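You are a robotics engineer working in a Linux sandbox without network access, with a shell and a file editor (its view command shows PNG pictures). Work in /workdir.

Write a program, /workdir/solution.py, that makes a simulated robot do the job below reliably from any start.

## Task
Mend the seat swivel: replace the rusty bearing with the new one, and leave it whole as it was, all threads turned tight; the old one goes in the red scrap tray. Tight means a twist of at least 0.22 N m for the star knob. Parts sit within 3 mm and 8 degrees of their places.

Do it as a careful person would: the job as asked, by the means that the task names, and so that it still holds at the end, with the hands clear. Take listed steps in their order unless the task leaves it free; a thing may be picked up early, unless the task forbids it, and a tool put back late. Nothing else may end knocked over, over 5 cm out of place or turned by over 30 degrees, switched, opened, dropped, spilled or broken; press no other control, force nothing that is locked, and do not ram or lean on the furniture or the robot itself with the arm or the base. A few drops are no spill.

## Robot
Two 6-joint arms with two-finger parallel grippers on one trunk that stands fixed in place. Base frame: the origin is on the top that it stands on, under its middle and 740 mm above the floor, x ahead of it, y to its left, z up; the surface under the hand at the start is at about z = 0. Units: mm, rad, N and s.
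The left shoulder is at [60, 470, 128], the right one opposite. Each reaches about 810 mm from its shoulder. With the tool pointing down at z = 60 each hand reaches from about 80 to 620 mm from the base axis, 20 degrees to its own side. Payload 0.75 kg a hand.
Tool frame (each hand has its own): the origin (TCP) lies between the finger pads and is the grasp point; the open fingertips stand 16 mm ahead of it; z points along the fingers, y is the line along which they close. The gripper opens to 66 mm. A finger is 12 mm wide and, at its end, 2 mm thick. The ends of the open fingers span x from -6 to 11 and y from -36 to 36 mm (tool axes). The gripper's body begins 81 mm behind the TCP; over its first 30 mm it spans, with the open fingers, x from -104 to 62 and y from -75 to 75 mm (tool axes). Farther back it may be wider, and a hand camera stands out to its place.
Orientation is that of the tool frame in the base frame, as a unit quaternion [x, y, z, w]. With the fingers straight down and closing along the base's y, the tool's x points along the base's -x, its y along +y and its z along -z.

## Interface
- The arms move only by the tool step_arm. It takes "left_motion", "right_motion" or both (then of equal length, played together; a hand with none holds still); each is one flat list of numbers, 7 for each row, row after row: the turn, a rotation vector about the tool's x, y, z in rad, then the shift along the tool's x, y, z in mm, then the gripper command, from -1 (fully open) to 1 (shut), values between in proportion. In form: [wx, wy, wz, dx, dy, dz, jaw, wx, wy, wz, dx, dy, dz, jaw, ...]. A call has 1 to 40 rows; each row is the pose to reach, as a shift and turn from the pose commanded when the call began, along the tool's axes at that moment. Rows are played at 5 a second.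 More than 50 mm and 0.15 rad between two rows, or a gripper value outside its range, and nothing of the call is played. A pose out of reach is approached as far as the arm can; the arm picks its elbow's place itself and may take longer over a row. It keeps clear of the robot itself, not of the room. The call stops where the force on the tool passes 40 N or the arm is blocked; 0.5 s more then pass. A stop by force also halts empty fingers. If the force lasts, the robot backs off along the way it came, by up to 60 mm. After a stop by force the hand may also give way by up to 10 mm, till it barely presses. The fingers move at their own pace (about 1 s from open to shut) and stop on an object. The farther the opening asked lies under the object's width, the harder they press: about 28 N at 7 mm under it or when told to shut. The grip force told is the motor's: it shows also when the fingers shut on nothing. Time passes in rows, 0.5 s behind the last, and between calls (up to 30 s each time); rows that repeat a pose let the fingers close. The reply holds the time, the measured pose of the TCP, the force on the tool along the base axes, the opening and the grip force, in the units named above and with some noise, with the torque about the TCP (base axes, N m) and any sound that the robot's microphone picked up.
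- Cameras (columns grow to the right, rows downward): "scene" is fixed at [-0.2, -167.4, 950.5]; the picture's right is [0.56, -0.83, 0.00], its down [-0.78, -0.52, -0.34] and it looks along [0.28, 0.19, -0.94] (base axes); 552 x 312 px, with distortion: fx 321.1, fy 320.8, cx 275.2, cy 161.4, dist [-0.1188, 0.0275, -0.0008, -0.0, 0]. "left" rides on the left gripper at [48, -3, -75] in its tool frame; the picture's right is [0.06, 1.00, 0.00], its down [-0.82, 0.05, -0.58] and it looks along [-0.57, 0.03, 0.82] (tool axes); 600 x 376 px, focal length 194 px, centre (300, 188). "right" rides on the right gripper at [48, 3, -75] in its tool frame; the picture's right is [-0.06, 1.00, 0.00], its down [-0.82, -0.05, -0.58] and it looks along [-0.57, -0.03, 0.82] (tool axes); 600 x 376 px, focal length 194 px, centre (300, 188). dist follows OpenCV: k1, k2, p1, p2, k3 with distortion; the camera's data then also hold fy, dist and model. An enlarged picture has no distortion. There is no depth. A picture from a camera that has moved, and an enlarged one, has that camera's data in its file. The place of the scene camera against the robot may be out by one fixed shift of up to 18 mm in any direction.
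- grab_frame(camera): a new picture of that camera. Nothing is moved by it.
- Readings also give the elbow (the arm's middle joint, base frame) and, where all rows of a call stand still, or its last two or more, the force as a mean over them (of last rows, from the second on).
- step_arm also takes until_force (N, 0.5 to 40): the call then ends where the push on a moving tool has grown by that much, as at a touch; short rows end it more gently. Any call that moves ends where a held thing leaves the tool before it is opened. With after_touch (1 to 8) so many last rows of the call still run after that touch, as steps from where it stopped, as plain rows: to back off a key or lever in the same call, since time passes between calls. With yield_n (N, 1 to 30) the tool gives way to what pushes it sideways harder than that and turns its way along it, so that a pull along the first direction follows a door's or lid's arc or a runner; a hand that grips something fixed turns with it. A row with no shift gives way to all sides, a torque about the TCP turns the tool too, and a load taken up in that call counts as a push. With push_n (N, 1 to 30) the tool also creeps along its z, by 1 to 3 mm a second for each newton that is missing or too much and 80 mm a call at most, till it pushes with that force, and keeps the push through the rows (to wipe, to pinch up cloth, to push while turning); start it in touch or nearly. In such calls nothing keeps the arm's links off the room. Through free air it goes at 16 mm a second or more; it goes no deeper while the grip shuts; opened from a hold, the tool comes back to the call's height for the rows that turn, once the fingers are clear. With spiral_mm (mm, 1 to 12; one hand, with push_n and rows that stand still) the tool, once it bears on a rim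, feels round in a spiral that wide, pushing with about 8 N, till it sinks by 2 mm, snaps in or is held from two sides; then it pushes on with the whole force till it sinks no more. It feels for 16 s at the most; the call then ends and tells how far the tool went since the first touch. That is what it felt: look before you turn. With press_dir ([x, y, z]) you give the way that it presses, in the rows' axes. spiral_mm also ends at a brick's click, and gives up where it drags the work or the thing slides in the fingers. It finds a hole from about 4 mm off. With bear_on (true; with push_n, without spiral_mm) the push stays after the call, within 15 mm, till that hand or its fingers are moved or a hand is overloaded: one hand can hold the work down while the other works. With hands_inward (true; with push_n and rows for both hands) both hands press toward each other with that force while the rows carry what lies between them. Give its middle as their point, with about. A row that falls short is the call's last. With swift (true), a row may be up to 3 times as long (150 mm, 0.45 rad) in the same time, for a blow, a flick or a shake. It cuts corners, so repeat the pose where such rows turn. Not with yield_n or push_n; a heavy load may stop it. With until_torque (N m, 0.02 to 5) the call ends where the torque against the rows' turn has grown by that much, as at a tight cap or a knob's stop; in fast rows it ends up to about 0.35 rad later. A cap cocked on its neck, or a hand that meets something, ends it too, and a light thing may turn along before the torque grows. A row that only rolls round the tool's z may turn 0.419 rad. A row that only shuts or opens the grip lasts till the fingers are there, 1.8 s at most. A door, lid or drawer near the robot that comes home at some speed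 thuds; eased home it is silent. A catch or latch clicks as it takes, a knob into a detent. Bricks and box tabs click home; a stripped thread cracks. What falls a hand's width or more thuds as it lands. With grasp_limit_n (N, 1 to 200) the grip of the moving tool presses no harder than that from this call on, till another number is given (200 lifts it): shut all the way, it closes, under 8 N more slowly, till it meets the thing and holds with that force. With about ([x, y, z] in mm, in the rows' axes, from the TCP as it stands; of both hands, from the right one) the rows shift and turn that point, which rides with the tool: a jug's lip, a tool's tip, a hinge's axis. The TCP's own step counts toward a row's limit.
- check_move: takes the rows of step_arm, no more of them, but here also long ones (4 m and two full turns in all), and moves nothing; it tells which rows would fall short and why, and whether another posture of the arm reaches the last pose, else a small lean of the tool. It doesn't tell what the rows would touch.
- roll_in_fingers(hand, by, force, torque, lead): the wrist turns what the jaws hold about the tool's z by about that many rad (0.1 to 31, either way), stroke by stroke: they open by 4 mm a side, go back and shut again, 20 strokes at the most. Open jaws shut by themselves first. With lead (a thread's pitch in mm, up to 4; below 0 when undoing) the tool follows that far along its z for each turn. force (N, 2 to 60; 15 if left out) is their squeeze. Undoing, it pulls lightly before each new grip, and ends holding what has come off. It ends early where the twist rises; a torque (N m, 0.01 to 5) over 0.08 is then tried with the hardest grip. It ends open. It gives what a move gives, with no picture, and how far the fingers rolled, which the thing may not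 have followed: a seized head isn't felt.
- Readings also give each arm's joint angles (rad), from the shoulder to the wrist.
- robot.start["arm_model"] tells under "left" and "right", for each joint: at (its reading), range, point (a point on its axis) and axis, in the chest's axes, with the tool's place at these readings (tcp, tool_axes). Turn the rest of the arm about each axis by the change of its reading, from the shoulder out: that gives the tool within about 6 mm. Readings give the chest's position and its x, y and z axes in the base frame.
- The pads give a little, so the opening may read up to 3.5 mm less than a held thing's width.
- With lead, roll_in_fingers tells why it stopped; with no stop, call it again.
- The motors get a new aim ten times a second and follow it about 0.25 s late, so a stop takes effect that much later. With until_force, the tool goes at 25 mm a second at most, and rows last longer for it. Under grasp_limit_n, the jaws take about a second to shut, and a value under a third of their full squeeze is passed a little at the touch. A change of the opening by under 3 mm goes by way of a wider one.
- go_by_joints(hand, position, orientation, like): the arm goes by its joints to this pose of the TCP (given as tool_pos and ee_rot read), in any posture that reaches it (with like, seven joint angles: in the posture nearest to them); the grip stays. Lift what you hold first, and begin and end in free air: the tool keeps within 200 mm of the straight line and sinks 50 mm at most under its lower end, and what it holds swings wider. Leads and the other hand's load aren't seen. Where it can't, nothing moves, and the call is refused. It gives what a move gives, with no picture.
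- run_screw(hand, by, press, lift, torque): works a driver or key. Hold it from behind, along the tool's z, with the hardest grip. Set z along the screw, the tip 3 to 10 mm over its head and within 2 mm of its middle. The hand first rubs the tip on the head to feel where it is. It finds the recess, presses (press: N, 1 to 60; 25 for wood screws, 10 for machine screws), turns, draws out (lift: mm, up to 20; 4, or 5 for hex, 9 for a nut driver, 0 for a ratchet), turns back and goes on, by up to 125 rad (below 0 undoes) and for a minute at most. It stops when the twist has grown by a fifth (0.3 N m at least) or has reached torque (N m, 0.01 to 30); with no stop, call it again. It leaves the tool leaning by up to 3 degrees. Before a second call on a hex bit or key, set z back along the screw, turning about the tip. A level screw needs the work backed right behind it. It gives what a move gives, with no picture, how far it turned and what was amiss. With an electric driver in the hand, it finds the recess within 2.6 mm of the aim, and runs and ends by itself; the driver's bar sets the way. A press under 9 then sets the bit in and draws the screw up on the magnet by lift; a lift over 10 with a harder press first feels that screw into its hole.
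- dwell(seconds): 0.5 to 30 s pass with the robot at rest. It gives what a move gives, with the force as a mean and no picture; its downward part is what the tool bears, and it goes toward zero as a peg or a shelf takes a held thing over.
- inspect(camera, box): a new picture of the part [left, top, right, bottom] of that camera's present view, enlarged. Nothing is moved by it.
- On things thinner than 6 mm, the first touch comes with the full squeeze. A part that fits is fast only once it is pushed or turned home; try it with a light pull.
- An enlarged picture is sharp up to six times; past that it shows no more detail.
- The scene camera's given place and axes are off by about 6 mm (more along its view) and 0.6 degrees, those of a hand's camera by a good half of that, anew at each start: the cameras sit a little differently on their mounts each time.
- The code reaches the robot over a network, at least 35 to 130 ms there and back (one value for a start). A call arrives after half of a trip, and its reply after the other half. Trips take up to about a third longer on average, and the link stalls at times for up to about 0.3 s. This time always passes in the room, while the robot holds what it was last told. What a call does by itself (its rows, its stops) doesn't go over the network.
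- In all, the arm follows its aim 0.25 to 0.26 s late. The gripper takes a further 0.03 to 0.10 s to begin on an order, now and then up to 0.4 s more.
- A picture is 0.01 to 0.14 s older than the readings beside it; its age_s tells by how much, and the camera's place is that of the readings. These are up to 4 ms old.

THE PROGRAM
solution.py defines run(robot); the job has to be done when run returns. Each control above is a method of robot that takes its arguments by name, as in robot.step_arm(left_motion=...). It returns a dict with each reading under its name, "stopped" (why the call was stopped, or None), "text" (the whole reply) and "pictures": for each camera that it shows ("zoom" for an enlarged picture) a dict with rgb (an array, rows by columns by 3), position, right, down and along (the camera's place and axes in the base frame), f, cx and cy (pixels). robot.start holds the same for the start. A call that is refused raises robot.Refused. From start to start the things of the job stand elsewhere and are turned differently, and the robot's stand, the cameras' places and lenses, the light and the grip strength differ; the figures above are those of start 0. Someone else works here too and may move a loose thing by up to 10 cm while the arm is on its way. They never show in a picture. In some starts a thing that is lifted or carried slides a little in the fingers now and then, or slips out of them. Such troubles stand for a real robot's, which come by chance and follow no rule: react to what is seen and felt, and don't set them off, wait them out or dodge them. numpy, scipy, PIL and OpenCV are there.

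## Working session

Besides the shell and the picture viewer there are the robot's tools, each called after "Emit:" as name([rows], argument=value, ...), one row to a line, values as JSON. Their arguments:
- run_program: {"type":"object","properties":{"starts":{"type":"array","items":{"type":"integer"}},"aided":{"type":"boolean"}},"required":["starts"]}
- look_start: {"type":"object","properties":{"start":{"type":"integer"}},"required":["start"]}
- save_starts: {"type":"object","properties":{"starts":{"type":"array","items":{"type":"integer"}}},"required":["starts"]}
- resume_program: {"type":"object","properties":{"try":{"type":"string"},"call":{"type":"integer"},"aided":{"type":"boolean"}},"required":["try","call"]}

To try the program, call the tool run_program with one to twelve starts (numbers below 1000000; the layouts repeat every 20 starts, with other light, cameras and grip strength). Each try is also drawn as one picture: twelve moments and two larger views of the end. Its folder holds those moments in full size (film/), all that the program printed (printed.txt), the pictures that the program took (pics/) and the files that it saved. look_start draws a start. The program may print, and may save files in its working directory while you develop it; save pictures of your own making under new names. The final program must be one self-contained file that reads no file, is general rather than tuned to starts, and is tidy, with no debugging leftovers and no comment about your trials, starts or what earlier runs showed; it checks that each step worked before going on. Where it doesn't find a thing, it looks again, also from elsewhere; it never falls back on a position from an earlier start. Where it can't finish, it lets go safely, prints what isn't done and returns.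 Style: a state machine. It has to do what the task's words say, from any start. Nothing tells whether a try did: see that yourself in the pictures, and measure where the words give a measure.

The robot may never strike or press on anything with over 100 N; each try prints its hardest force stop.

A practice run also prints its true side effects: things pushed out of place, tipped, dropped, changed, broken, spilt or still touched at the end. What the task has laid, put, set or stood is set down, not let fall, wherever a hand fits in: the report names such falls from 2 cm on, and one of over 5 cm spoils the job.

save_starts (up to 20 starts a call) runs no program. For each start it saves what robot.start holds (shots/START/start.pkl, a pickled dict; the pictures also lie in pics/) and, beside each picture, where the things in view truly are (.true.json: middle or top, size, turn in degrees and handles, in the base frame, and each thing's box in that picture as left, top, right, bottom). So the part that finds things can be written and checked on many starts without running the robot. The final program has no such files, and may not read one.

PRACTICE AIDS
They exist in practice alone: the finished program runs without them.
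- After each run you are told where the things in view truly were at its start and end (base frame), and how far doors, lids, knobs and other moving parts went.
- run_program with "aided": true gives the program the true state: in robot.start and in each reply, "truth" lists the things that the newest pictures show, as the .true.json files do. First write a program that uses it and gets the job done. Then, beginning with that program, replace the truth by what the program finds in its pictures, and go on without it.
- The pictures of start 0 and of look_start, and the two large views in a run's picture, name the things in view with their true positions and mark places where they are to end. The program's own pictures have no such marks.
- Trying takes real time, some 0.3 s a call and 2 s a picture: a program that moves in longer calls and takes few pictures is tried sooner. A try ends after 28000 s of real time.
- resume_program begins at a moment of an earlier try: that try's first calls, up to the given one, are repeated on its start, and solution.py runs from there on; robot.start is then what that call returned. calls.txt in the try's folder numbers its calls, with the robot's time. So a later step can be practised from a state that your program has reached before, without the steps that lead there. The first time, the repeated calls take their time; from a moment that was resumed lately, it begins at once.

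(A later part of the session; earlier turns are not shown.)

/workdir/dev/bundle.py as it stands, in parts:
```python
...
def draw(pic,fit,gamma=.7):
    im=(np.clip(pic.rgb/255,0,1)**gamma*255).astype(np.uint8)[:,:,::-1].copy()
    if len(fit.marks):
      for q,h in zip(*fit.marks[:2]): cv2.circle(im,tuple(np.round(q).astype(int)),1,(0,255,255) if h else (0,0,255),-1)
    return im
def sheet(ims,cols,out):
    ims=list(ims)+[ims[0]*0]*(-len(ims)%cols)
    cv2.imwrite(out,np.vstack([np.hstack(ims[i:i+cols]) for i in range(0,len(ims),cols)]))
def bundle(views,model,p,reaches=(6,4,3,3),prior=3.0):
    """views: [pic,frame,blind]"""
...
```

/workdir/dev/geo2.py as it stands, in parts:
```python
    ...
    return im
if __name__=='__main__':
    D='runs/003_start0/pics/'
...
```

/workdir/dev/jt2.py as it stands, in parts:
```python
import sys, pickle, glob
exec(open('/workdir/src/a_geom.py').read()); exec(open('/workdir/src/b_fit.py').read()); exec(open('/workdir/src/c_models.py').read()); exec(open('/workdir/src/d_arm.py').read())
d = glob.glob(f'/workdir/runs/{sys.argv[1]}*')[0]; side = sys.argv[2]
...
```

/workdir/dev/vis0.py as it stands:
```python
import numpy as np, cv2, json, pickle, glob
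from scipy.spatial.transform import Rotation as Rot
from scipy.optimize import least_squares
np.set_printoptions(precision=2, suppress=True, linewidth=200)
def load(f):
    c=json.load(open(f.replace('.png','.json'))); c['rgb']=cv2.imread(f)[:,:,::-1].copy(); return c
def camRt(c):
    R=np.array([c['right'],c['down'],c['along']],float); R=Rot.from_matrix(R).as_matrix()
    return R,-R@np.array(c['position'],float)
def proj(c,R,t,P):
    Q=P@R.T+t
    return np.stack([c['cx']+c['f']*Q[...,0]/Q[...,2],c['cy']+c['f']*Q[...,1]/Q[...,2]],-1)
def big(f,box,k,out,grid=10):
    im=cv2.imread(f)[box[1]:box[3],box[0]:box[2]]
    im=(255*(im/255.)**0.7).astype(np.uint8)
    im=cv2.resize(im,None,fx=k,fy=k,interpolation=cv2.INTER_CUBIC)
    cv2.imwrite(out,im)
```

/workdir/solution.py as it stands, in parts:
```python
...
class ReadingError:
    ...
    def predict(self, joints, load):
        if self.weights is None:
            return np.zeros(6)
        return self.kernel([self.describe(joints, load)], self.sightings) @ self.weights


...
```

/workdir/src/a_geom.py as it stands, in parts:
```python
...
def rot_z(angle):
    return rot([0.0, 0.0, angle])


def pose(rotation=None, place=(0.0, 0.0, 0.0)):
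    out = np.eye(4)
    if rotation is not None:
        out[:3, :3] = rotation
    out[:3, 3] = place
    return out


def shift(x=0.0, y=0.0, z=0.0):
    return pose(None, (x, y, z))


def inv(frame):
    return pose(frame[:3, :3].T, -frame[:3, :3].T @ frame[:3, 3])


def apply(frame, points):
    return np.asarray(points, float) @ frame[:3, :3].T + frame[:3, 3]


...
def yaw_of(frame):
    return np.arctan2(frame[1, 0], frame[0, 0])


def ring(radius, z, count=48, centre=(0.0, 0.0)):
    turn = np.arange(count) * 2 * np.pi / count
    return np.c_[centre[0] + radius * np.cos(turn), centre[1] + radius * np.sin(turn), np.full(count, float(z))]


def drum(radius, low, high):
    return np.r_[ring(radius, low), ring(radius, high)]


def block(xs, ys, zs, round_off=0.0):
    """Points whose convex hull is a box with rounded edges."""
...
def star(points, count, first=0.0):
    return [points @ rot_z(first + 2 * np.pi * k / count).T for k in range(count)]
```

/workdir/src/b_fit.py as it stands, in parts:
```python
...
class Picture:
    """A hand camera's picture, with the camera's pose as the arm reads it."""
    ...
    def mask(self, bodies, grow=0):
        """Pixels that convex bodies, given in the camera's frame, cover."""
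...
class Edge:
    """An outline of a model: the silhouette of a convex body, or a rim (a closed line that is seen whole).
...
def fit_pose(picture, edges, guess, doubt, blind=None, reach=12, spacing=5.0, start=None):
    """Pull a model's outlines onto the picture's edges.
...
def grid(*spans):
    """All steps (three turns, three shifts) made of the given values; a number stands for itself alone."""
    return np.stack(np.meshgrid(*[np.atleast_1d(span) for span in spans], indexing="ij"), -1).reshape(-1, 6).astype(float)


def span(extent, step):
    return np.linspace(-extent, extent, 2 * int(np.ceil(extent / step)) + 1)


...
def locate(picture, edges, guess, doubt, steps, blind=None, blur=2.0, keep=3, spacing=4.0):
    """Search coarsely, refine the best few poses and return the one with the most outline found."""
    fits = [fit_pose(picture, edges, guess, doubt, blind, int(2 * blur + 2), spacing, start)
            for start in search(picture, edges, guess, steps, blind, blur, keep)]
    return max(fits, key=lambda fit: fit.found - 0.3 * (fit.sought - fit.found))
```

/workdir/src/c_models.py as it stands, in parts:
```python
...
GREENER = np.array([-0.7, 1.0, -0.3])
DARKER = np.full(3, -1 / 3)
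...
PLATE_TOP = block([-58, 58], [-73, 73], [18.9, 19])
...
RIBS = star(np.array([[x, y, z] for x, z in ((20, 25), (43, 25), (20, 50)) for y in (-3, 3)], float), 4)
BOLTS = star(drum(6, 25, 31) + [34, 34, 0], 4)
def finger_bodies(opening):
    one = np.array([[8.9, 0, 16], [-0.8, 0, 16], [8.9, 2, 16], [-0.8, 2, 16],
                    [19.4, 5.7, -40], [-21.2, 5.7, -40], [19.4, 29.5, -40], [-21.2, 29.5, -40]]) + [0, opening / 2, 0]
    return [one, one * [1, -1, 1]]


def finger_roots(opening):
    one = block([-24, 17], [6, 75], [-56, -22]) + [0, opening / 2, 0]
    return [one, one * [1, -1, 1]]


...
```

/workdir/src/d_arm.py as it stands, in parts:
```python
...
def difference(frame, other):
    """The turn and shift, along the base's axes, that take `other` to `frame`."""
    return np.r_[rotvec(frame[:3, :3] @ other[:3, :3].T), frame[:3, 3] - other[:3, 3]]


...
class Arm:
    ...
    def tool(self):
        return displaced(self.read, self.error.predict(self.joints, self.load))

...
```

View /workdir/v/m.png

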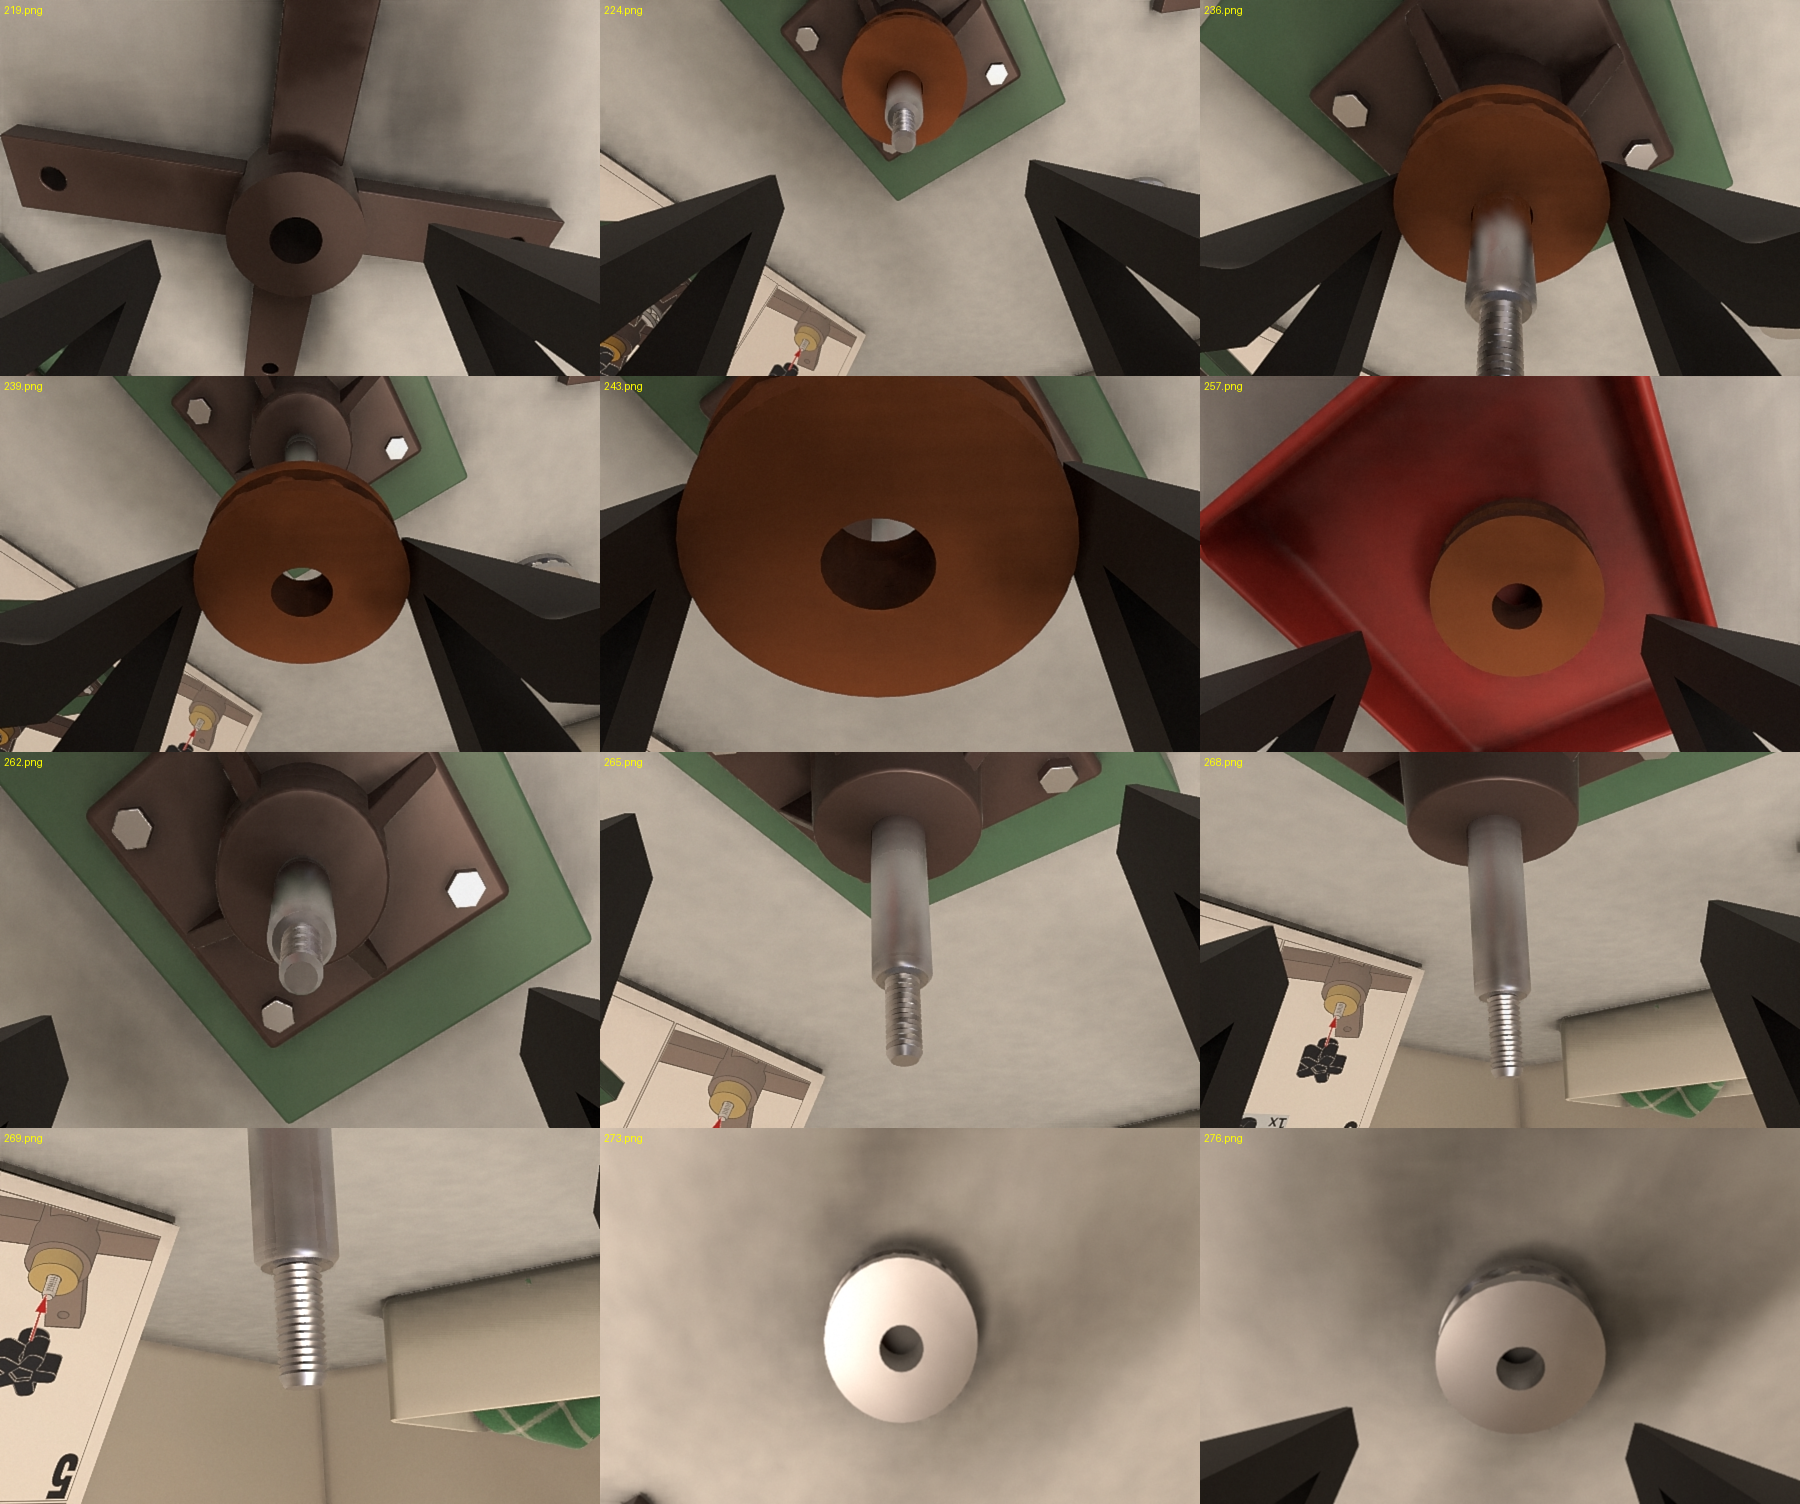

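```bash
cd /workdir; cat dev/bundle.py; cat dev/mont.py
```

```text
import sys; sys.path.insert(0,'dev')
exec(open('src/a_geom.py').read()); exec(open('src/b_fit.py').read())
from vis0 import load
import glob,pickle
np.set_printoptions(precision=2, suppress=True, linewidth=200)
def draw(pic,fit,gamma=.7):
    im=(np.clip(pic.rgb/255,0,1)**gamma*255).astype(np.uint8)[:,:,::-1].copy()
    if len(fit.marks):
      for q,h in zip(*fit.marks[:2]): cv2.circle(im,tuple(np.round(q).astype(int)),1,(0,255,255) if h else (0,0,255),-1)
    return im
def sheet(ims,cols,out):
    ims=list(ims)+[ims[0]*0]*(-len(ims)%cols)
    cv2.imwrite(out,np.vstack([np.hstack(ims[i:i+cols]) for i in range(0,len(ims),cols)]))
def bundle(views,model,p,reaches=(6,4,3,3),prior=3.0):
    """views: [pic,frame,blind]"""
    p0=np.array(list(p.values()),float)
    for reach in reaches:
        data=[]
        for pic,fr,blind in views:
            d=[]
            for e in model(p):
                P,n=e.trace(pic,fr,3); px=pic.project(P)
                if len(P) and blind is not None: ok=~pic.covered(px,blind); px,n=px[ok],n[ok]
                if not len(px): d.append(np.zeros((0,2))); continue
                st,al=e.response(pic,px,n,reach); k=np.clip((st*al).argmax(1),1,2*reach-1); i=np.arange(len(k))
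                o=k-reach+.5*(st[i,k+1]-st[i,k-1])/np.maximum(2*st[i,k]-st[i,k-1]-st[i,k+1],1e-6); ok=(st[i,k]>.8)&(abs(o)<reach-1)&(st[i,k]>=st[i,k+1])&(st[i,k]>=st[i,k-1])
                d.append((px+o[:,None]*n)[ok])
            data.append(d)
        def res(M,pic,fr,d):
            out=[]
            for e,uv in zip(M,d):
                if not len(uv): continue
                h=pic.project(apply(fr,e.points)); h=h[cv2.convexHull(h.astype(np.float32),returnPoints=False)[:,0]]; dd=np.roll(h,-1,0)-h; n=unit(np.c_[dd[:,1],-dd[:,0]]); n*=np.sign(((h-h.mean(0))*n).sum(1))[:,None]
                out.append((uv@n.T-(h*n).sum(1)).max(1))
            return np.concatenate(out)/.5
        for _ in range(3):
            M=model(p); Ms=[model({**p,k:p[k]+.02}) for k in p]; n=len(p)+6*len(views)
            H=np.zeros((n,n)); g=np.zeros(n); H[:len(p),:len(p)]=np.eye(len(p))/prior**2*30; g[:len(p)]=(np.array(list(p.values()))-p0)/prior**2*30; allr=[]
            for j,((pic,fr,_),d) in enumerate(zip(views,data)):
                r=res(M,pic,fr,d); J=np.zeros((len(r),n)); allr.append(r*.5)
                for a,Mk in enumerate(Ms): J[:,a]=(res(Mk,pic,fr,d)-r)/.02
                for a in range(6):
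                    h=1e-4 if a<3 else .02; J[:,len(p)+6*j+a]=(res(M,pic,nudge(fr,np.eye(6)[a]*h),d)-r)/h
                w=1/(1+r**2); H+=J.T@(J*w[:,None]); g+=J.T@(w*r)
            H[len(p):,len(p):]+=np.diag(np.tile([1e3]*3+[.1]*3,len(views)))
            x=-np.linalg.solve(H,g); p=dict(zip(p,np.array(list(p.values()))+x[:len(p)]))
            for j,v in enumerate(views): v[1]=nudge(v[1],x[len(p)+6*j:][:6])
        print({k:round(float(v),2) for k,v in p.items()},np.median(abs(np.concatenate(allr))).round(3))
    return p
def finger(w,s):
    a=np.array([[8.9,0,16],[-.8,0,16],[8.9,2,16],[-.8,2,16],[19.4,5.7,-40],[-21.2,5.7,-40],[19.4,29.5,-40],[-21.2,29.5,-40]],float)
    a[:,1]=s*(a[:,1]+w/2); return a
def tool(r,side): return pose(Rotation.from_quat(r[side+'_ee_rot']).as_matrix(),r[side+'_tool_pos'])
GREEN=np.array((-0.7,1,-0.3))
import sys, numpy as np
from PIL import Image, ImageDraw
out=sys.argv[1]; cols=int(sys.argv[2]); fs=sys.argv[3:]
ims=[]
for f in fs:
    im=Image.open(f).convert('RGB'); d=ImageDraw.Draw(im); d.text((4,4),'/'.join(f.split('/')[-3:]).replace('pics/',''),fill=(255,255,0)); ims.append(im)
w=max(i.width for i in ims); h=max(i.height for i in ims); rows=-(-len(ims)//cols)
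M=Image.new('RGB',(w*cols,h*rows))
for k,i in enumerate(ims): M.paste(i,((k%cols)*w,(k//cols)*h))
M.save(out)
```

```bash
cd /workdir && python3 - <<'EOF'
import json,glob
for t in json.load(open(glob.glob('shots/0/**/*scene*.true.json',recursive=True)[0])): print(t)
EOF
cat > dev/mkset.py <<'EOF'
import sys, pickle, os, glob
run_dir = glob.glob(f'/workdir/runs/{sys.argv[1]}*')[0]
g = {}
src = open(run_dir + '/solution.py').read()
exec(compile(src, 'sol', 'exec'), g)
g['show'] = lambda *a: None; g['say'] = lambda *a: None
out = {}; arms = {}; st = {}
old = g['Arm'].adopt
def adopt(self, pic):
    pic = old(self, pic); arms[self.side] = self
    out[len(g['_LOG'])] = dict(side=self.side, camera=pic.camera, tool=self.tool, opening=self.opening, white=self.white, mount=self.mount, joints=self.joints, read=self.read)
    return pic
g['Arm'].adopt = adopt
oldl = g['learn']
def learn(arm, picture, fit, stand, *a): st['s'] = stand; return oldl(arm, picture, fit, stand, *a)
g['learn'] = learn
past = pickle.load(open(run_dir + '/log.pkl', 'rb'))
g['run'](None, past, len(past['log']))
for n, d in out.items():
    r = g['_unpack'](past['log'][n - 1][2]); d['data'] = list(r['pictures'].values())[0]
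    a = arms[d['side']]; d['tool'] = g['displaced'](d['read'], a.error.predict(d['joints'], 0)); d['camera'] = d['tool'] @ a.mount
pickle.dump((st['s'], out), open(f'/workdir/dev/set{sys.argv[1]}.pkl', 'wb'))
EOF
python3 dev/mkset.py 005
```

```text
time_s
things
real 6 cpu 6 calls 281 pics 82
```

```bash
cd /workdir && python3 - <<'EOF'
import json,glob
for t in json.load(open(glob.glob('shots/0/**/*scene*.true.json',recursive=True)[0]))['things']: print(t)
EOF
cat > dev/dims1.py <<'EOF'
exec(open('dev/bundle.py').read().replace("exec(open('src/b_fit.py').read())", "exec(open('src/b_fit.py').read()); exec(open('src/c_models.py').read())"))
stand, D = pickle.load(open('dev/set005.pkl', 'rb'))
def get(n):
    d = D[n]; pic = Picture(d['data']); pic.white = d['white']; pic.camera = d['camera']; pic.tool = d['tool']
    pic.hand = [apply(inv(d['mount']), b) for b in finger_bodies(d['opening']) + finger_roots(d['opening'])]
    return pic
if __name__ == '__main__':
    def hexa(r, z, c, a):
        t = a + np.arange(6) * np.pi / 3; return np.c_[c[0] + r * np.cos(t), c[1] + r * np.sin(t), np.full(6, z)]
    def model(p):
        plate = block([-60, 60], [-75, 75], [p['p0'], p['p1']], p['pr']); foot = block([-p['f'], p['f']], [-p['f'], p['f']], [p['f0'], p['f1']], p['fr'])
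        ped = np.r_[drum(p['ped'], 25, p['ped1'] - 1), ring(p['ped'] - 1, p['ped1'])]
        shank = np.r_[drum(p['sh'], 56, p['sh1'] - 1), ring(p['sh'] - 1, p['sh1'])]; stud = np.r_[drum(p['st'], 101, p['st1']), ring(p['tip'], p['top'])]
        above = [ped, shank, stud] + RIBS + BOLTS
        E = [Edge(plate, GREENER, 5, above + [foot], pure=True), Edge(foot, -GREENER, 5, above, within=PLATE_TOP),
             Edge(ped, None, 5, [shank, stud] + RIBS), Edge(shank, None, 5, [stud], where=lambda q: q[:, 2] > 62), Edge(stud, None, 5, where=lambda q: q[:, 2] > 105)]
        E += [Edge(b, -DARKER, 10, [ped, shank, stud]) for b in star(hexa(p['br'], p['bz'], (p['b'], p['b']), 0), 4)][:0]
        E += [Edge(hexa(p['br'], p['bz'], (sx * p['b'], sy * p['b']), p['ba'] / 10), -DARKER, 10, [ped, shank, stud]) for sx in (-1, 1) for sy in (-1, 1)]
        return E
    p = dict(p0=2.3, p1=19, pr=2.8, f=44.9, f0=19, f1=25, fr=2.9, ped=22.4, ped1=56, sh=7, sh1=101, st=4, st1=119.5, tip=3, top=121, b=34, br=5.8, bz=29, ba=0.0)
    views = []
    for n in (261, 262, 264, 265, 267, 268, 279, 280):
        pic = get(n); blind = pic.mask(pic.hand, 5)
        fit = locate(pic, model(p)[:5], inv(pic.camera) @ stand, [.03] * 3 + [15] * 3, grid(0, 0, 0, span(4, 1), span(4, 1), span(4, 2)), blind, 3.0)
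        views.append([pic, fit.frame, blind])
    p = bundle(views, model, p)
    sheet([draw(v[0], fit_pose(v[0], model(p), v[1], [.001] * 3 + [.1] * 3, v[2], 3, 4)) for v in views], 3, 'v/m.png')
    for v in views: print(difference(v[0].camera @ v[1], stand) * [57.3, 57.3, 57.3, 1, 1, 1])
EOF
python3 dev/dims1.py
```

```text
{'name': 'new bearing', 'centre': [274.0, 179.0, 8.0], 'size': [52.0, 52.0, 16.0], 'yaw': -180.0, 'tilt': 0, 'foot_top_z': [0.0, 16.0], 'box': [226, 125, 244, 142]}
{'name': 'seat spider', 'centre': [349.0, -11.0, 86.0], 'size': [136.0, 136.0, 28.0], 'yaw': -90.0, 'tilt': 0, 'foot_top_z': [72.0, 100.0], 'box': [271, 111, 328, 165]}
{'name': 'brass collar', 'centre': [349.0, -11.0, 105.0], 'size': [30.0, 30.0, 9.0], 'yaw': -90.0, 'tilt': 0, 'foot_top_z': [101.0, 110.0], 'box': [295, 133, 305, 139]}
{'name': 'star knob', 'centre': [349.0, -12.0, 121.0], 'size': [39.0, 41.0, 24.0], 'yaw': -90.0, 'tilt': 0, 'foot_top_z': [109.0, 133.0], 'box': [293, 124, 307, 137]}
{'name': 'rusty bearing', 'centre': [349.0, -11.0, 64.0], 'size': [52.0, 52.0, 16.0], 'yaw': -90.0, 'tilt': 0, 'foot_top_z': [56.0, 72.0], 'box': [291, 133, 307, 148]}
{'name': 'scrap', 'top': [315.0, -278.0, 4.0], 'size': [124.0, 104.0], 'yaw': -117.0}
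{'name': 'red scrap tray', 'centre': [315.0, -278.0, 15.0], 'size': [130.0, 110.0, 30.0], 'yaw': -117.0, 'tilt': 0, 'foot_top_z': [0.0, 30.0], 'box': [340, 173, 394, 228]}
{'name': 'swivel stand', 'centre': [349.0, -11.0, 60.0], 'size': [150.0, 120.0, 121.0], 'yaw': -90.0, 'tilt': 0, 'foot_top_z': [0.0, 121.0], 'box': [268, 120, 328, 174]}
{'name': 'leaflet', 'centre': [645.0, -19.0, 133.0], 'size': [420.0, 193.0, 265.0], 'yaw': -88.0, 'tilt': 0, 'foot_top_z': [0.0, 265.0], 'box': [279, -12, 442, 115]}
{'p0': 2.91, 'p1': 20.17, 'pr': 2.59, 'f': 44.91, 'f0': 20.15, 'f1': 26.15, 'fr': 2.99, 'ped': 22.22, 'ped1': 57.09, 'sh': 7.03, 'sh1': 101.61, 'st': 3.97, 'st1': 119.96, 'tip': 3.0, 'top': 121.62, 'b': 34.09, 'br': 5.72, 'bz': 29.7, 'ba': 0.04} 0.127
{'p0': 3.12, 'p1': 20.48, 'pr': 2.56, 'f': 44.91, 'f0': 20.51, 'f1': 26.4, 'fr': 3.0, 'ped': 22.18, 'ped1': 57.45, 'sh': 7.03, 'sh1': 101.87, 'st': 3.95, 'st1': 120.25, 'tip': 3.02, 'top': 121.84, 'b': 34.09, 'br': 5.71, 'bz': 29.97, 'ba': -0.01} 0.117
{'p0': 3.31, 'p1': 20.65, 'pr': 2.55, 'f': 44.91, 'f0': 20.64, 'f1': 26.65, 'fr': 3.01, 'ped': 22.2, 'ped1': 57.61, 'sh': 7.04, 'sh1': 102.04, 'st': 3.95, 'st1': 120.44, 'tip': 3.04, 'top': 122.0, 'b': 34.09, 'br': 5.72, 'bz': 30.14, 'ba': -0.03} 0.124
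{'p0': 3.37, 'p1': 20.7, 'pr': 2.56, 'f': 44.91, 'f0': 20.71, 'f1': 26.7, 'fr': 2.98, 'ped': 22.2, 'ped1': 57.66, 'sh': 7.04, 'sh1': 102.08, 'st': 3.95, 'st1': 120.48, 'tip': 3.1, 'top': 121.97, 'b': 34.09, 'br': 5.72, 'bz': 30.19, 'ba': -0.04} 0.112Traceback (most recent call last):
  File "/workdir/dev/dims1.py", line 28, in <module>
    for v in views: print(difference(v[0].camera @ v[1], stand) * [57.3, 57.3, 57.3, 1, 1, 1])
                          ^^^^^^^^^^
NameError: name 'difference' is not defined
```

View /workdir/v/m.png

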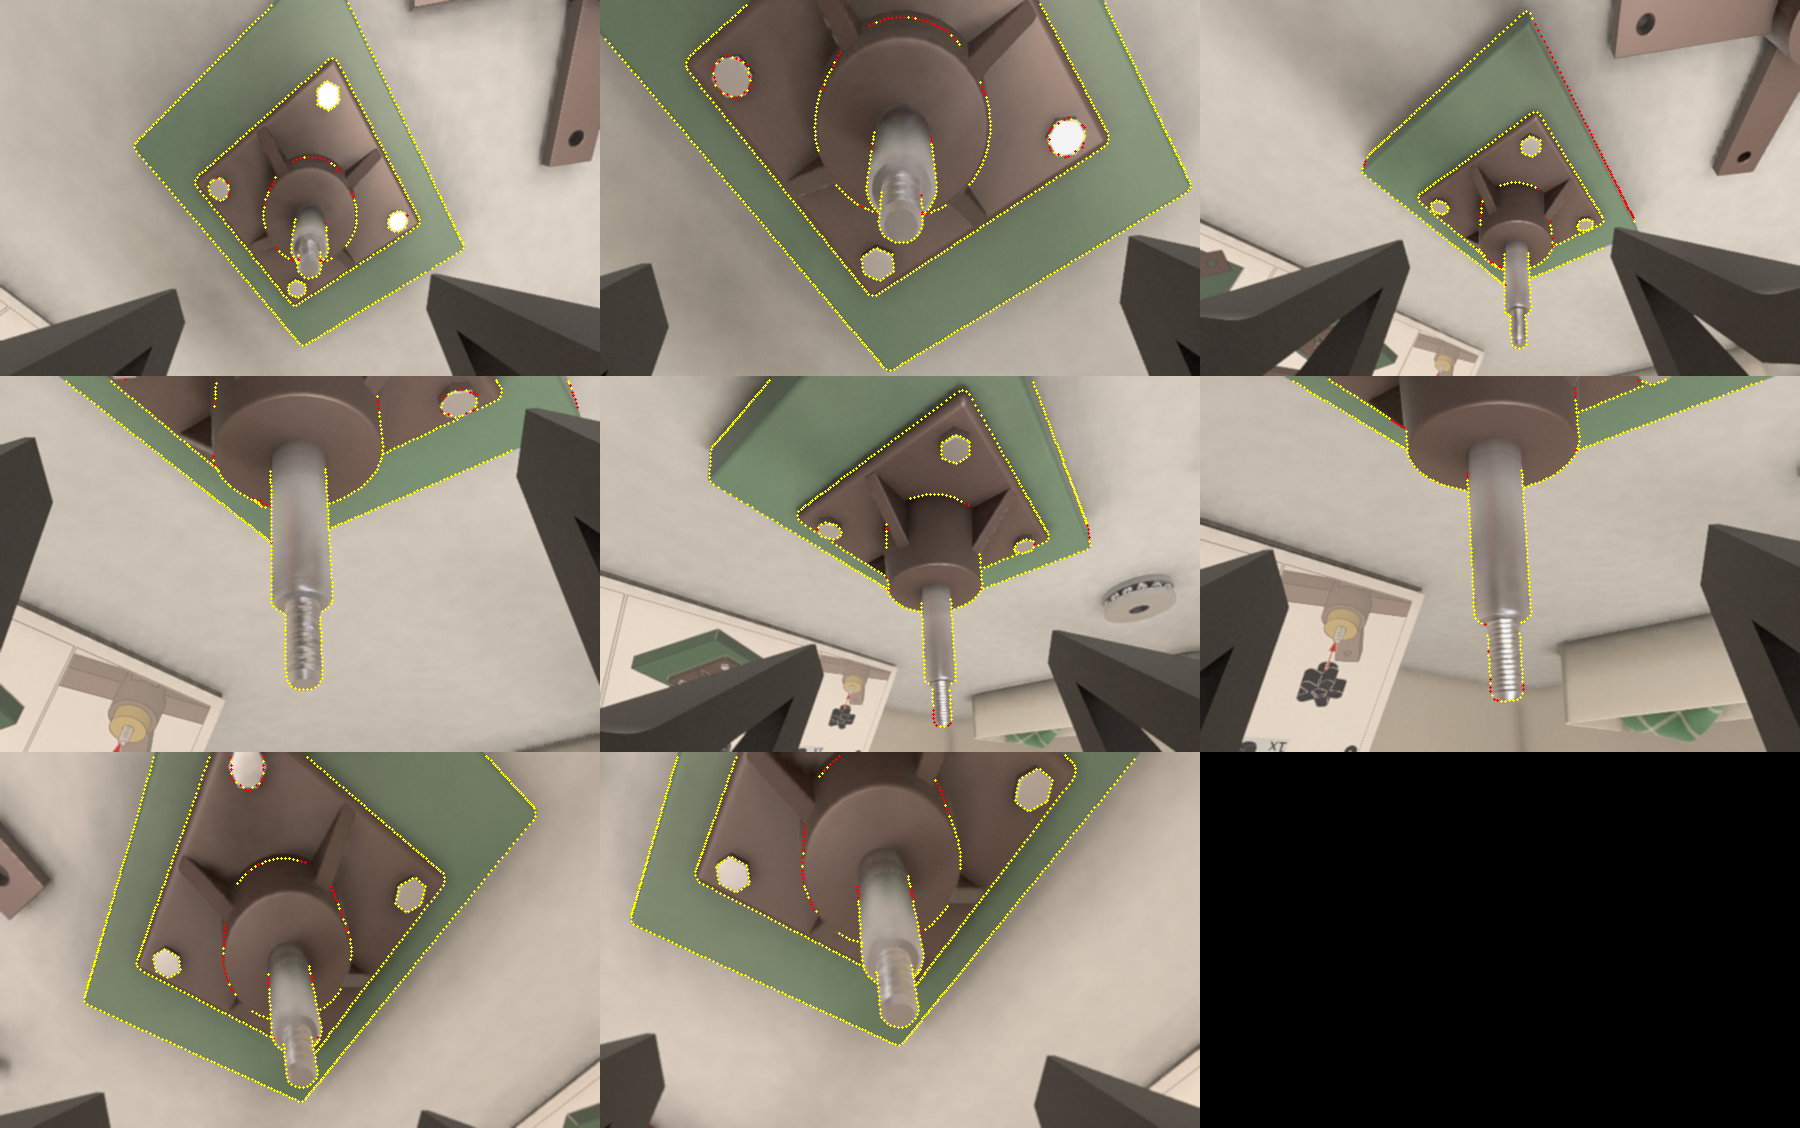

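```bash
cd /workdir && cat > dev/dims2.py <<'EOF'
__name__ = 'x'
exec(open('dev/dims1.py').read()); exec(open('src/d_arm.py').read())
def run(name, model, p, guesses, steps=None):
    views = []
    for n, W in guesses:
        pic = get(n); blind = pic.mask(pic.hand, 3); W = W(pic) if callable(W) else W
        fit = locate(pic, model(p), inv(pic.camera) @ W, [.05, .05, .1] + [10] * 3, grid(0, 0, steps if steps is not None else 0, span(7, .7), span(7, .7), span(6, 1.5)), blind, 3.0)
        views.append([pic, fit.frame, blind])
    p = bundle(views, model, p)
    sheet([draw(v[0], fit_pose(v[0], model(p), v[1], [.001] * 3 + [.1] * 3, v[2], 3, 4)) for v in views], 3, f'v/{name}.png')
    for (n, _), v in zip(guesses, views):
        W = v[0].camera @ v[1]; print(n, 'stand', apply(inv(stand), W[:3, 3]), 'tilt', np.degrees(W[:2, 2]), 'yaw', np.degrees(yaw_of(inv(stand) @ W)).round(1), 'in tool', apply(inv(v[0].tool), W[:3, 3]), np.degrees((inv(v[0].tool) @ W)[:2, 2]))
at = lambda z: stand @ shift(z=z)
held = lambda dz, yaw=None: lambda pic: pose(rot_z(yaw_of(pic.tool) + (yaw or 0)), pic.tool[:3, 3] - [0, 0, dz])
under = lambda z, yaw=0: lambda pic: pose(rot_z(yaw_of(pic.tool) + yaw), pic.tool[:3, 3] * [1, 1, 0] + [0, 0, z])
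which = sys.argv[1]
if which == 'collar':
    def model(p): return [Edge(ring(15, 9, 96), None, 4), Edge(ring(p['b'], 9), None, 4), Edge(drum(15, p['lo'], 9), None, 4, side=-1)]
    run('m', model, dict(b=4.5, lo=0.), [(165, held(17)), (169, held(17)), (172, held(17)), (179, held(17)), (183, under(0))])
if which == 'bearing':
    def model(p): return [Edge(ring(26, 16, 96), None, 4), Edge(ring(p['b'], 16), None, 4), Edge(drum(26, p['lo'], 16), None, 4, side=-1)]
    B = lambda pic: pose(None, [274 + stand[0, 3] - 349 + 12, 179 + stand[1, 3] + 11 + 3, 3])
    run('m', model, dict(b=7.5, lo=0.), [(239, held(20)), (243, held(20)), (246, held(20)), (253, held(20)), (257, lambda pic: under(4)(pic) @ shift(-6, 0, 0))])
if which == 'spider':
    def model(p):
        arms = star(block([10, p['L']], [-p['w'], p['w']], [p['a0'], p['a1']], .5), 4, np.pi / 4); hub = drum(20, 0, 28)
        return [Edge(ring(20, 28, 96), None, 3), Edge(ring(p['b'], 28), None, 3)] + [Edge(a, None, 4, [hub]) for a in arms] + [Edge(h, None, 4, [hub]) for h in star(ring(p['hr'], p['a1'], 24, (p['h'], 0)), 4, np.pi / 4)]
    y = yaw_of(stand) - yaw_of(D[198]['tool'])
    run('m', model, dict(b=7.5, L=85., w=11., a0=2., a1=12., h=73., hr=3.6), [(188, at(72)), (198, at(72)), (201, held(33, y)), (208, held(33, y)), (219, lambda pic: under(0, y)(pic) @ shift(0, 0, 0))], span(.04, .02))
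if which == 'knob':
    def model(p):
        lobes = star(block([0, p['L']], [-p['w'], p['w']], [p['z0'], 23.6], p['r']), 5); neck = drum(p['n'], 0, 14)
        return [Edge(b, DARKER, 6, [neck] + [x for x in lobes if x is not b]) for b in lobes] + [Edge(neck, DARKER, 6, lobes)]
    K = lambda z: lambda pic: stand @ pose(rot_z(np.radians(54)), (0, 0, z))
    run('m', model, dict(L=20.5, w=5.1, z0=11., r=2.5, n=9.), [(8, K(109.4)), (11, K(109.4)), (15, K(109.4)), (28, K(110.4)), (126, held(26, np.pi)), (131, held(26, np.pi)), (134, held(26, np.pi)), (141, held(26, np.pi)), (145, under(0, np.pi))], span(.06, .03))
EOF
python3 dev/dims2.py knob; cp v/m.png v/m1.png; python3 dev/dims2.py collar; cp v/m.png v/m2.png;  python3 dev/dims2.py bearing; cp v/m.png v/m3.png;  python3 dev/dims2.py spider; cp v/m.png v/m4.png
```

```text
{'L': 20.57, 'w': 5.23, 'z0': 8.98, 'r': 3.99, 'n': 9.31} 0.507
{'L': 20.2, 'w': 5.16, 'z0': 8.95, 'r': 4.15, 'n': 9.02} 0.379
{'L': 20.12, 'w': 5.15, 'z0': 8.93, 'r': 4.19, 'n': 8.96} 0.352
{'L': 20.17, 'w': 5.17, 'z0': 8.87, 'r': 4.23, 'n': 9.01} 0.351
8 stand [ -1.44  -1.16 114.77] tilt [-0.24 -0.29] yaw 54.0 in tool [-1.72 -3.66 45.09] [-1.12 -0.78]
11 stand [ -0.7    0.7  113.72] tilt [-0.42  1.61] yaw 54.2 in tool [ 1.22  2.67 45.33] [2.62 2.23]
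15 stand [ -0.28   1.88 113.2 ] tilt [-0.   -0.33] yaw 53.9 in tool [ 1.16 -0.05 20.54] [-0.39  0.46]
28 stand [ -0.48   1.42 114.42] tilt [-0.42  0.41] yaw 53.4 in tool [ 1.02 -0.48 17.2 ] [ 0.19 -0.09]
126 stand [  1.11  -1.31 140.84] tilt [0.37 1.43] yaw -170.8 in tool [ 0.22  0.63 18.76] [ 1.13 -0.74]
131 stand [-24.69 -41.01 147.43] tilt [ 0.24 -0.34] yaw 56.6 in tool [ 0.18  0.65 18.88] [ 0.61 -0.86]
134 stand [-109.79 -139.5    41.87] tilt [-1.13 -2.28] yaw 59.9 in tool [ 0.26  0.62 18.56] [ 1.4  -0.61]
141 stand [-110.06 -139.92    6.65] tilt [ 0.25 -0.52] yaw 59.5 in tool [ 0.67  0.74 18.57] [-0.58 -1.07]
145 stand [-110.29 -140.3     9.02] tilt [-0.7  -0.04] yaw 59.3 in tool [-5.65  0.45 58.57] [0.86 0.09]
{'b': 4.53, 'lo': -0.18} 0.109
{'b': 4.53, 'lo': -0.21} 0.1
{'b': 4.53, 'lo': -0.21} 0.101
{'b': 4.53, 'lo': -0.2} 0.099
165 stand [  2.05   0.34 137.01] tilt [-0.31  0.67] yaw -122.8 in tool [-0.8   0.14 17.82] [0.31 0.14]
169 stand [-23.84 -41.07 142.37] tilt [0.17 1.01] yaw -120.6 in tool [-0.72  0.13 17.6 ] [0.29 0.02]
172 stand [-184.18 -136.4    32.59] tilt [-0.85 -1.62] yaw -109.6 in tool [-0.96  0.14 18.01] [ 0.71 -0.04]
179 stand [-183.28 -136.7     1.  ] tilt [-0.31 -0.04] yaw -108.4 in tool [-0.35  0.05 16.75] [-1.01 -0.03]
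183 stand [-183.71 -137.01    1.72] tilt [ 0.18 -0.24] yaw -110.8 in tool [-7.07  1.65 65.68] [ 0.97 -1.01]
{'b': 7.59, 'lo': -0.13} 0.107
{'b': 7.59, 'lo': -0.15} 0.095
{'b': 7.59, 'lo': -0.16} 0.096
{'b': 7.59, 'lo': -0.17} 0.096
239 stand [ -0.21   1.38 136.95] tilt [ 0.07 -0.22] yaw -121.6 in tool [ 2.98 -0.05 20.29] [-8.27 -0.01]
243 stand [-25.46 -42.15 142.71] tilt [0.74 1.88] yaw -121.2 in tool [ 3.04 -0.03 20.16] [-8.32  0.02]
246 stand [ -39.42 -267.56   36.67] tilt [-0.33 -0.42] yaw -141.9 in tool [ 3.03 -0.04 20.06] [-8.18  0.08]
253 stand [ -37.12 -265.97    6.02] tilt [-0.08 -0.11] yaw -142.2 in tool [ 3.4  -0.08 19.08] [-9.43  0.3 ]
257 stand [ -40.84 -264.93    6.7 ] tilt [-0.02 -0.1 ] yaw -141.1 in tool [ 3.21  3.44 61.84] [-7.51  0.01]
{'b': 7.56, 'L': 85.0, 'w': 10.96, 'a0': 2.0, 'a1': 11.95, 'h': 72.98, 'hr': 3.57} 0.1
{'b': 7.57, 'L': 85.0, 'w': 10.95, 'a0': 1.99, 'a1': 11.93, 'h': 72.99, 'hr': 3.57} 0.092
{'b': 7.57, 'L': 85.0, 'w': 10.95, 'a0': 1.99, 'a1': 11.93, 'h': 72.98, 'hr': 3.57} 0.091
{'b': 7.58, 'L': 85.01, 'w': 10.95, 'a0': 1.99, 'a1': 11.93, 'h': 72.98, 'hr': 3.57} 0.091
188 stand [-0.29 -0.21 72.04] tilt [0.05 0.06] yaw -0.1 in tool [11.14 -2.46 93.59] [-7.75 -0.26]
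198 stand [ 0.19  0.58 71.55] tilt [-0.26 -0.28] yaw 0.1 in tool [ 6.57 -0.21 32.98] [-8.7   0.23]
201 stand [ -0.05   2.14 135.68] tilt [-0.46 -1.06] yaw 0.0 in tool [ 6.41 -0.16 33.04] [-8.39  0.29]
208 stand [-165.41  -12.78   31.35] tilt [-0.65  0.65] yaw 16.9 in tool [ 6.41 -0.14 33.02] [-8.43  0.3 ]
219 stand [-164.77   -8.96    0.41] tilt [-0.14  0.24] yaw 17.4 in tool [ 1.73  1.54 61.88] [-6.82 -0.61]
```

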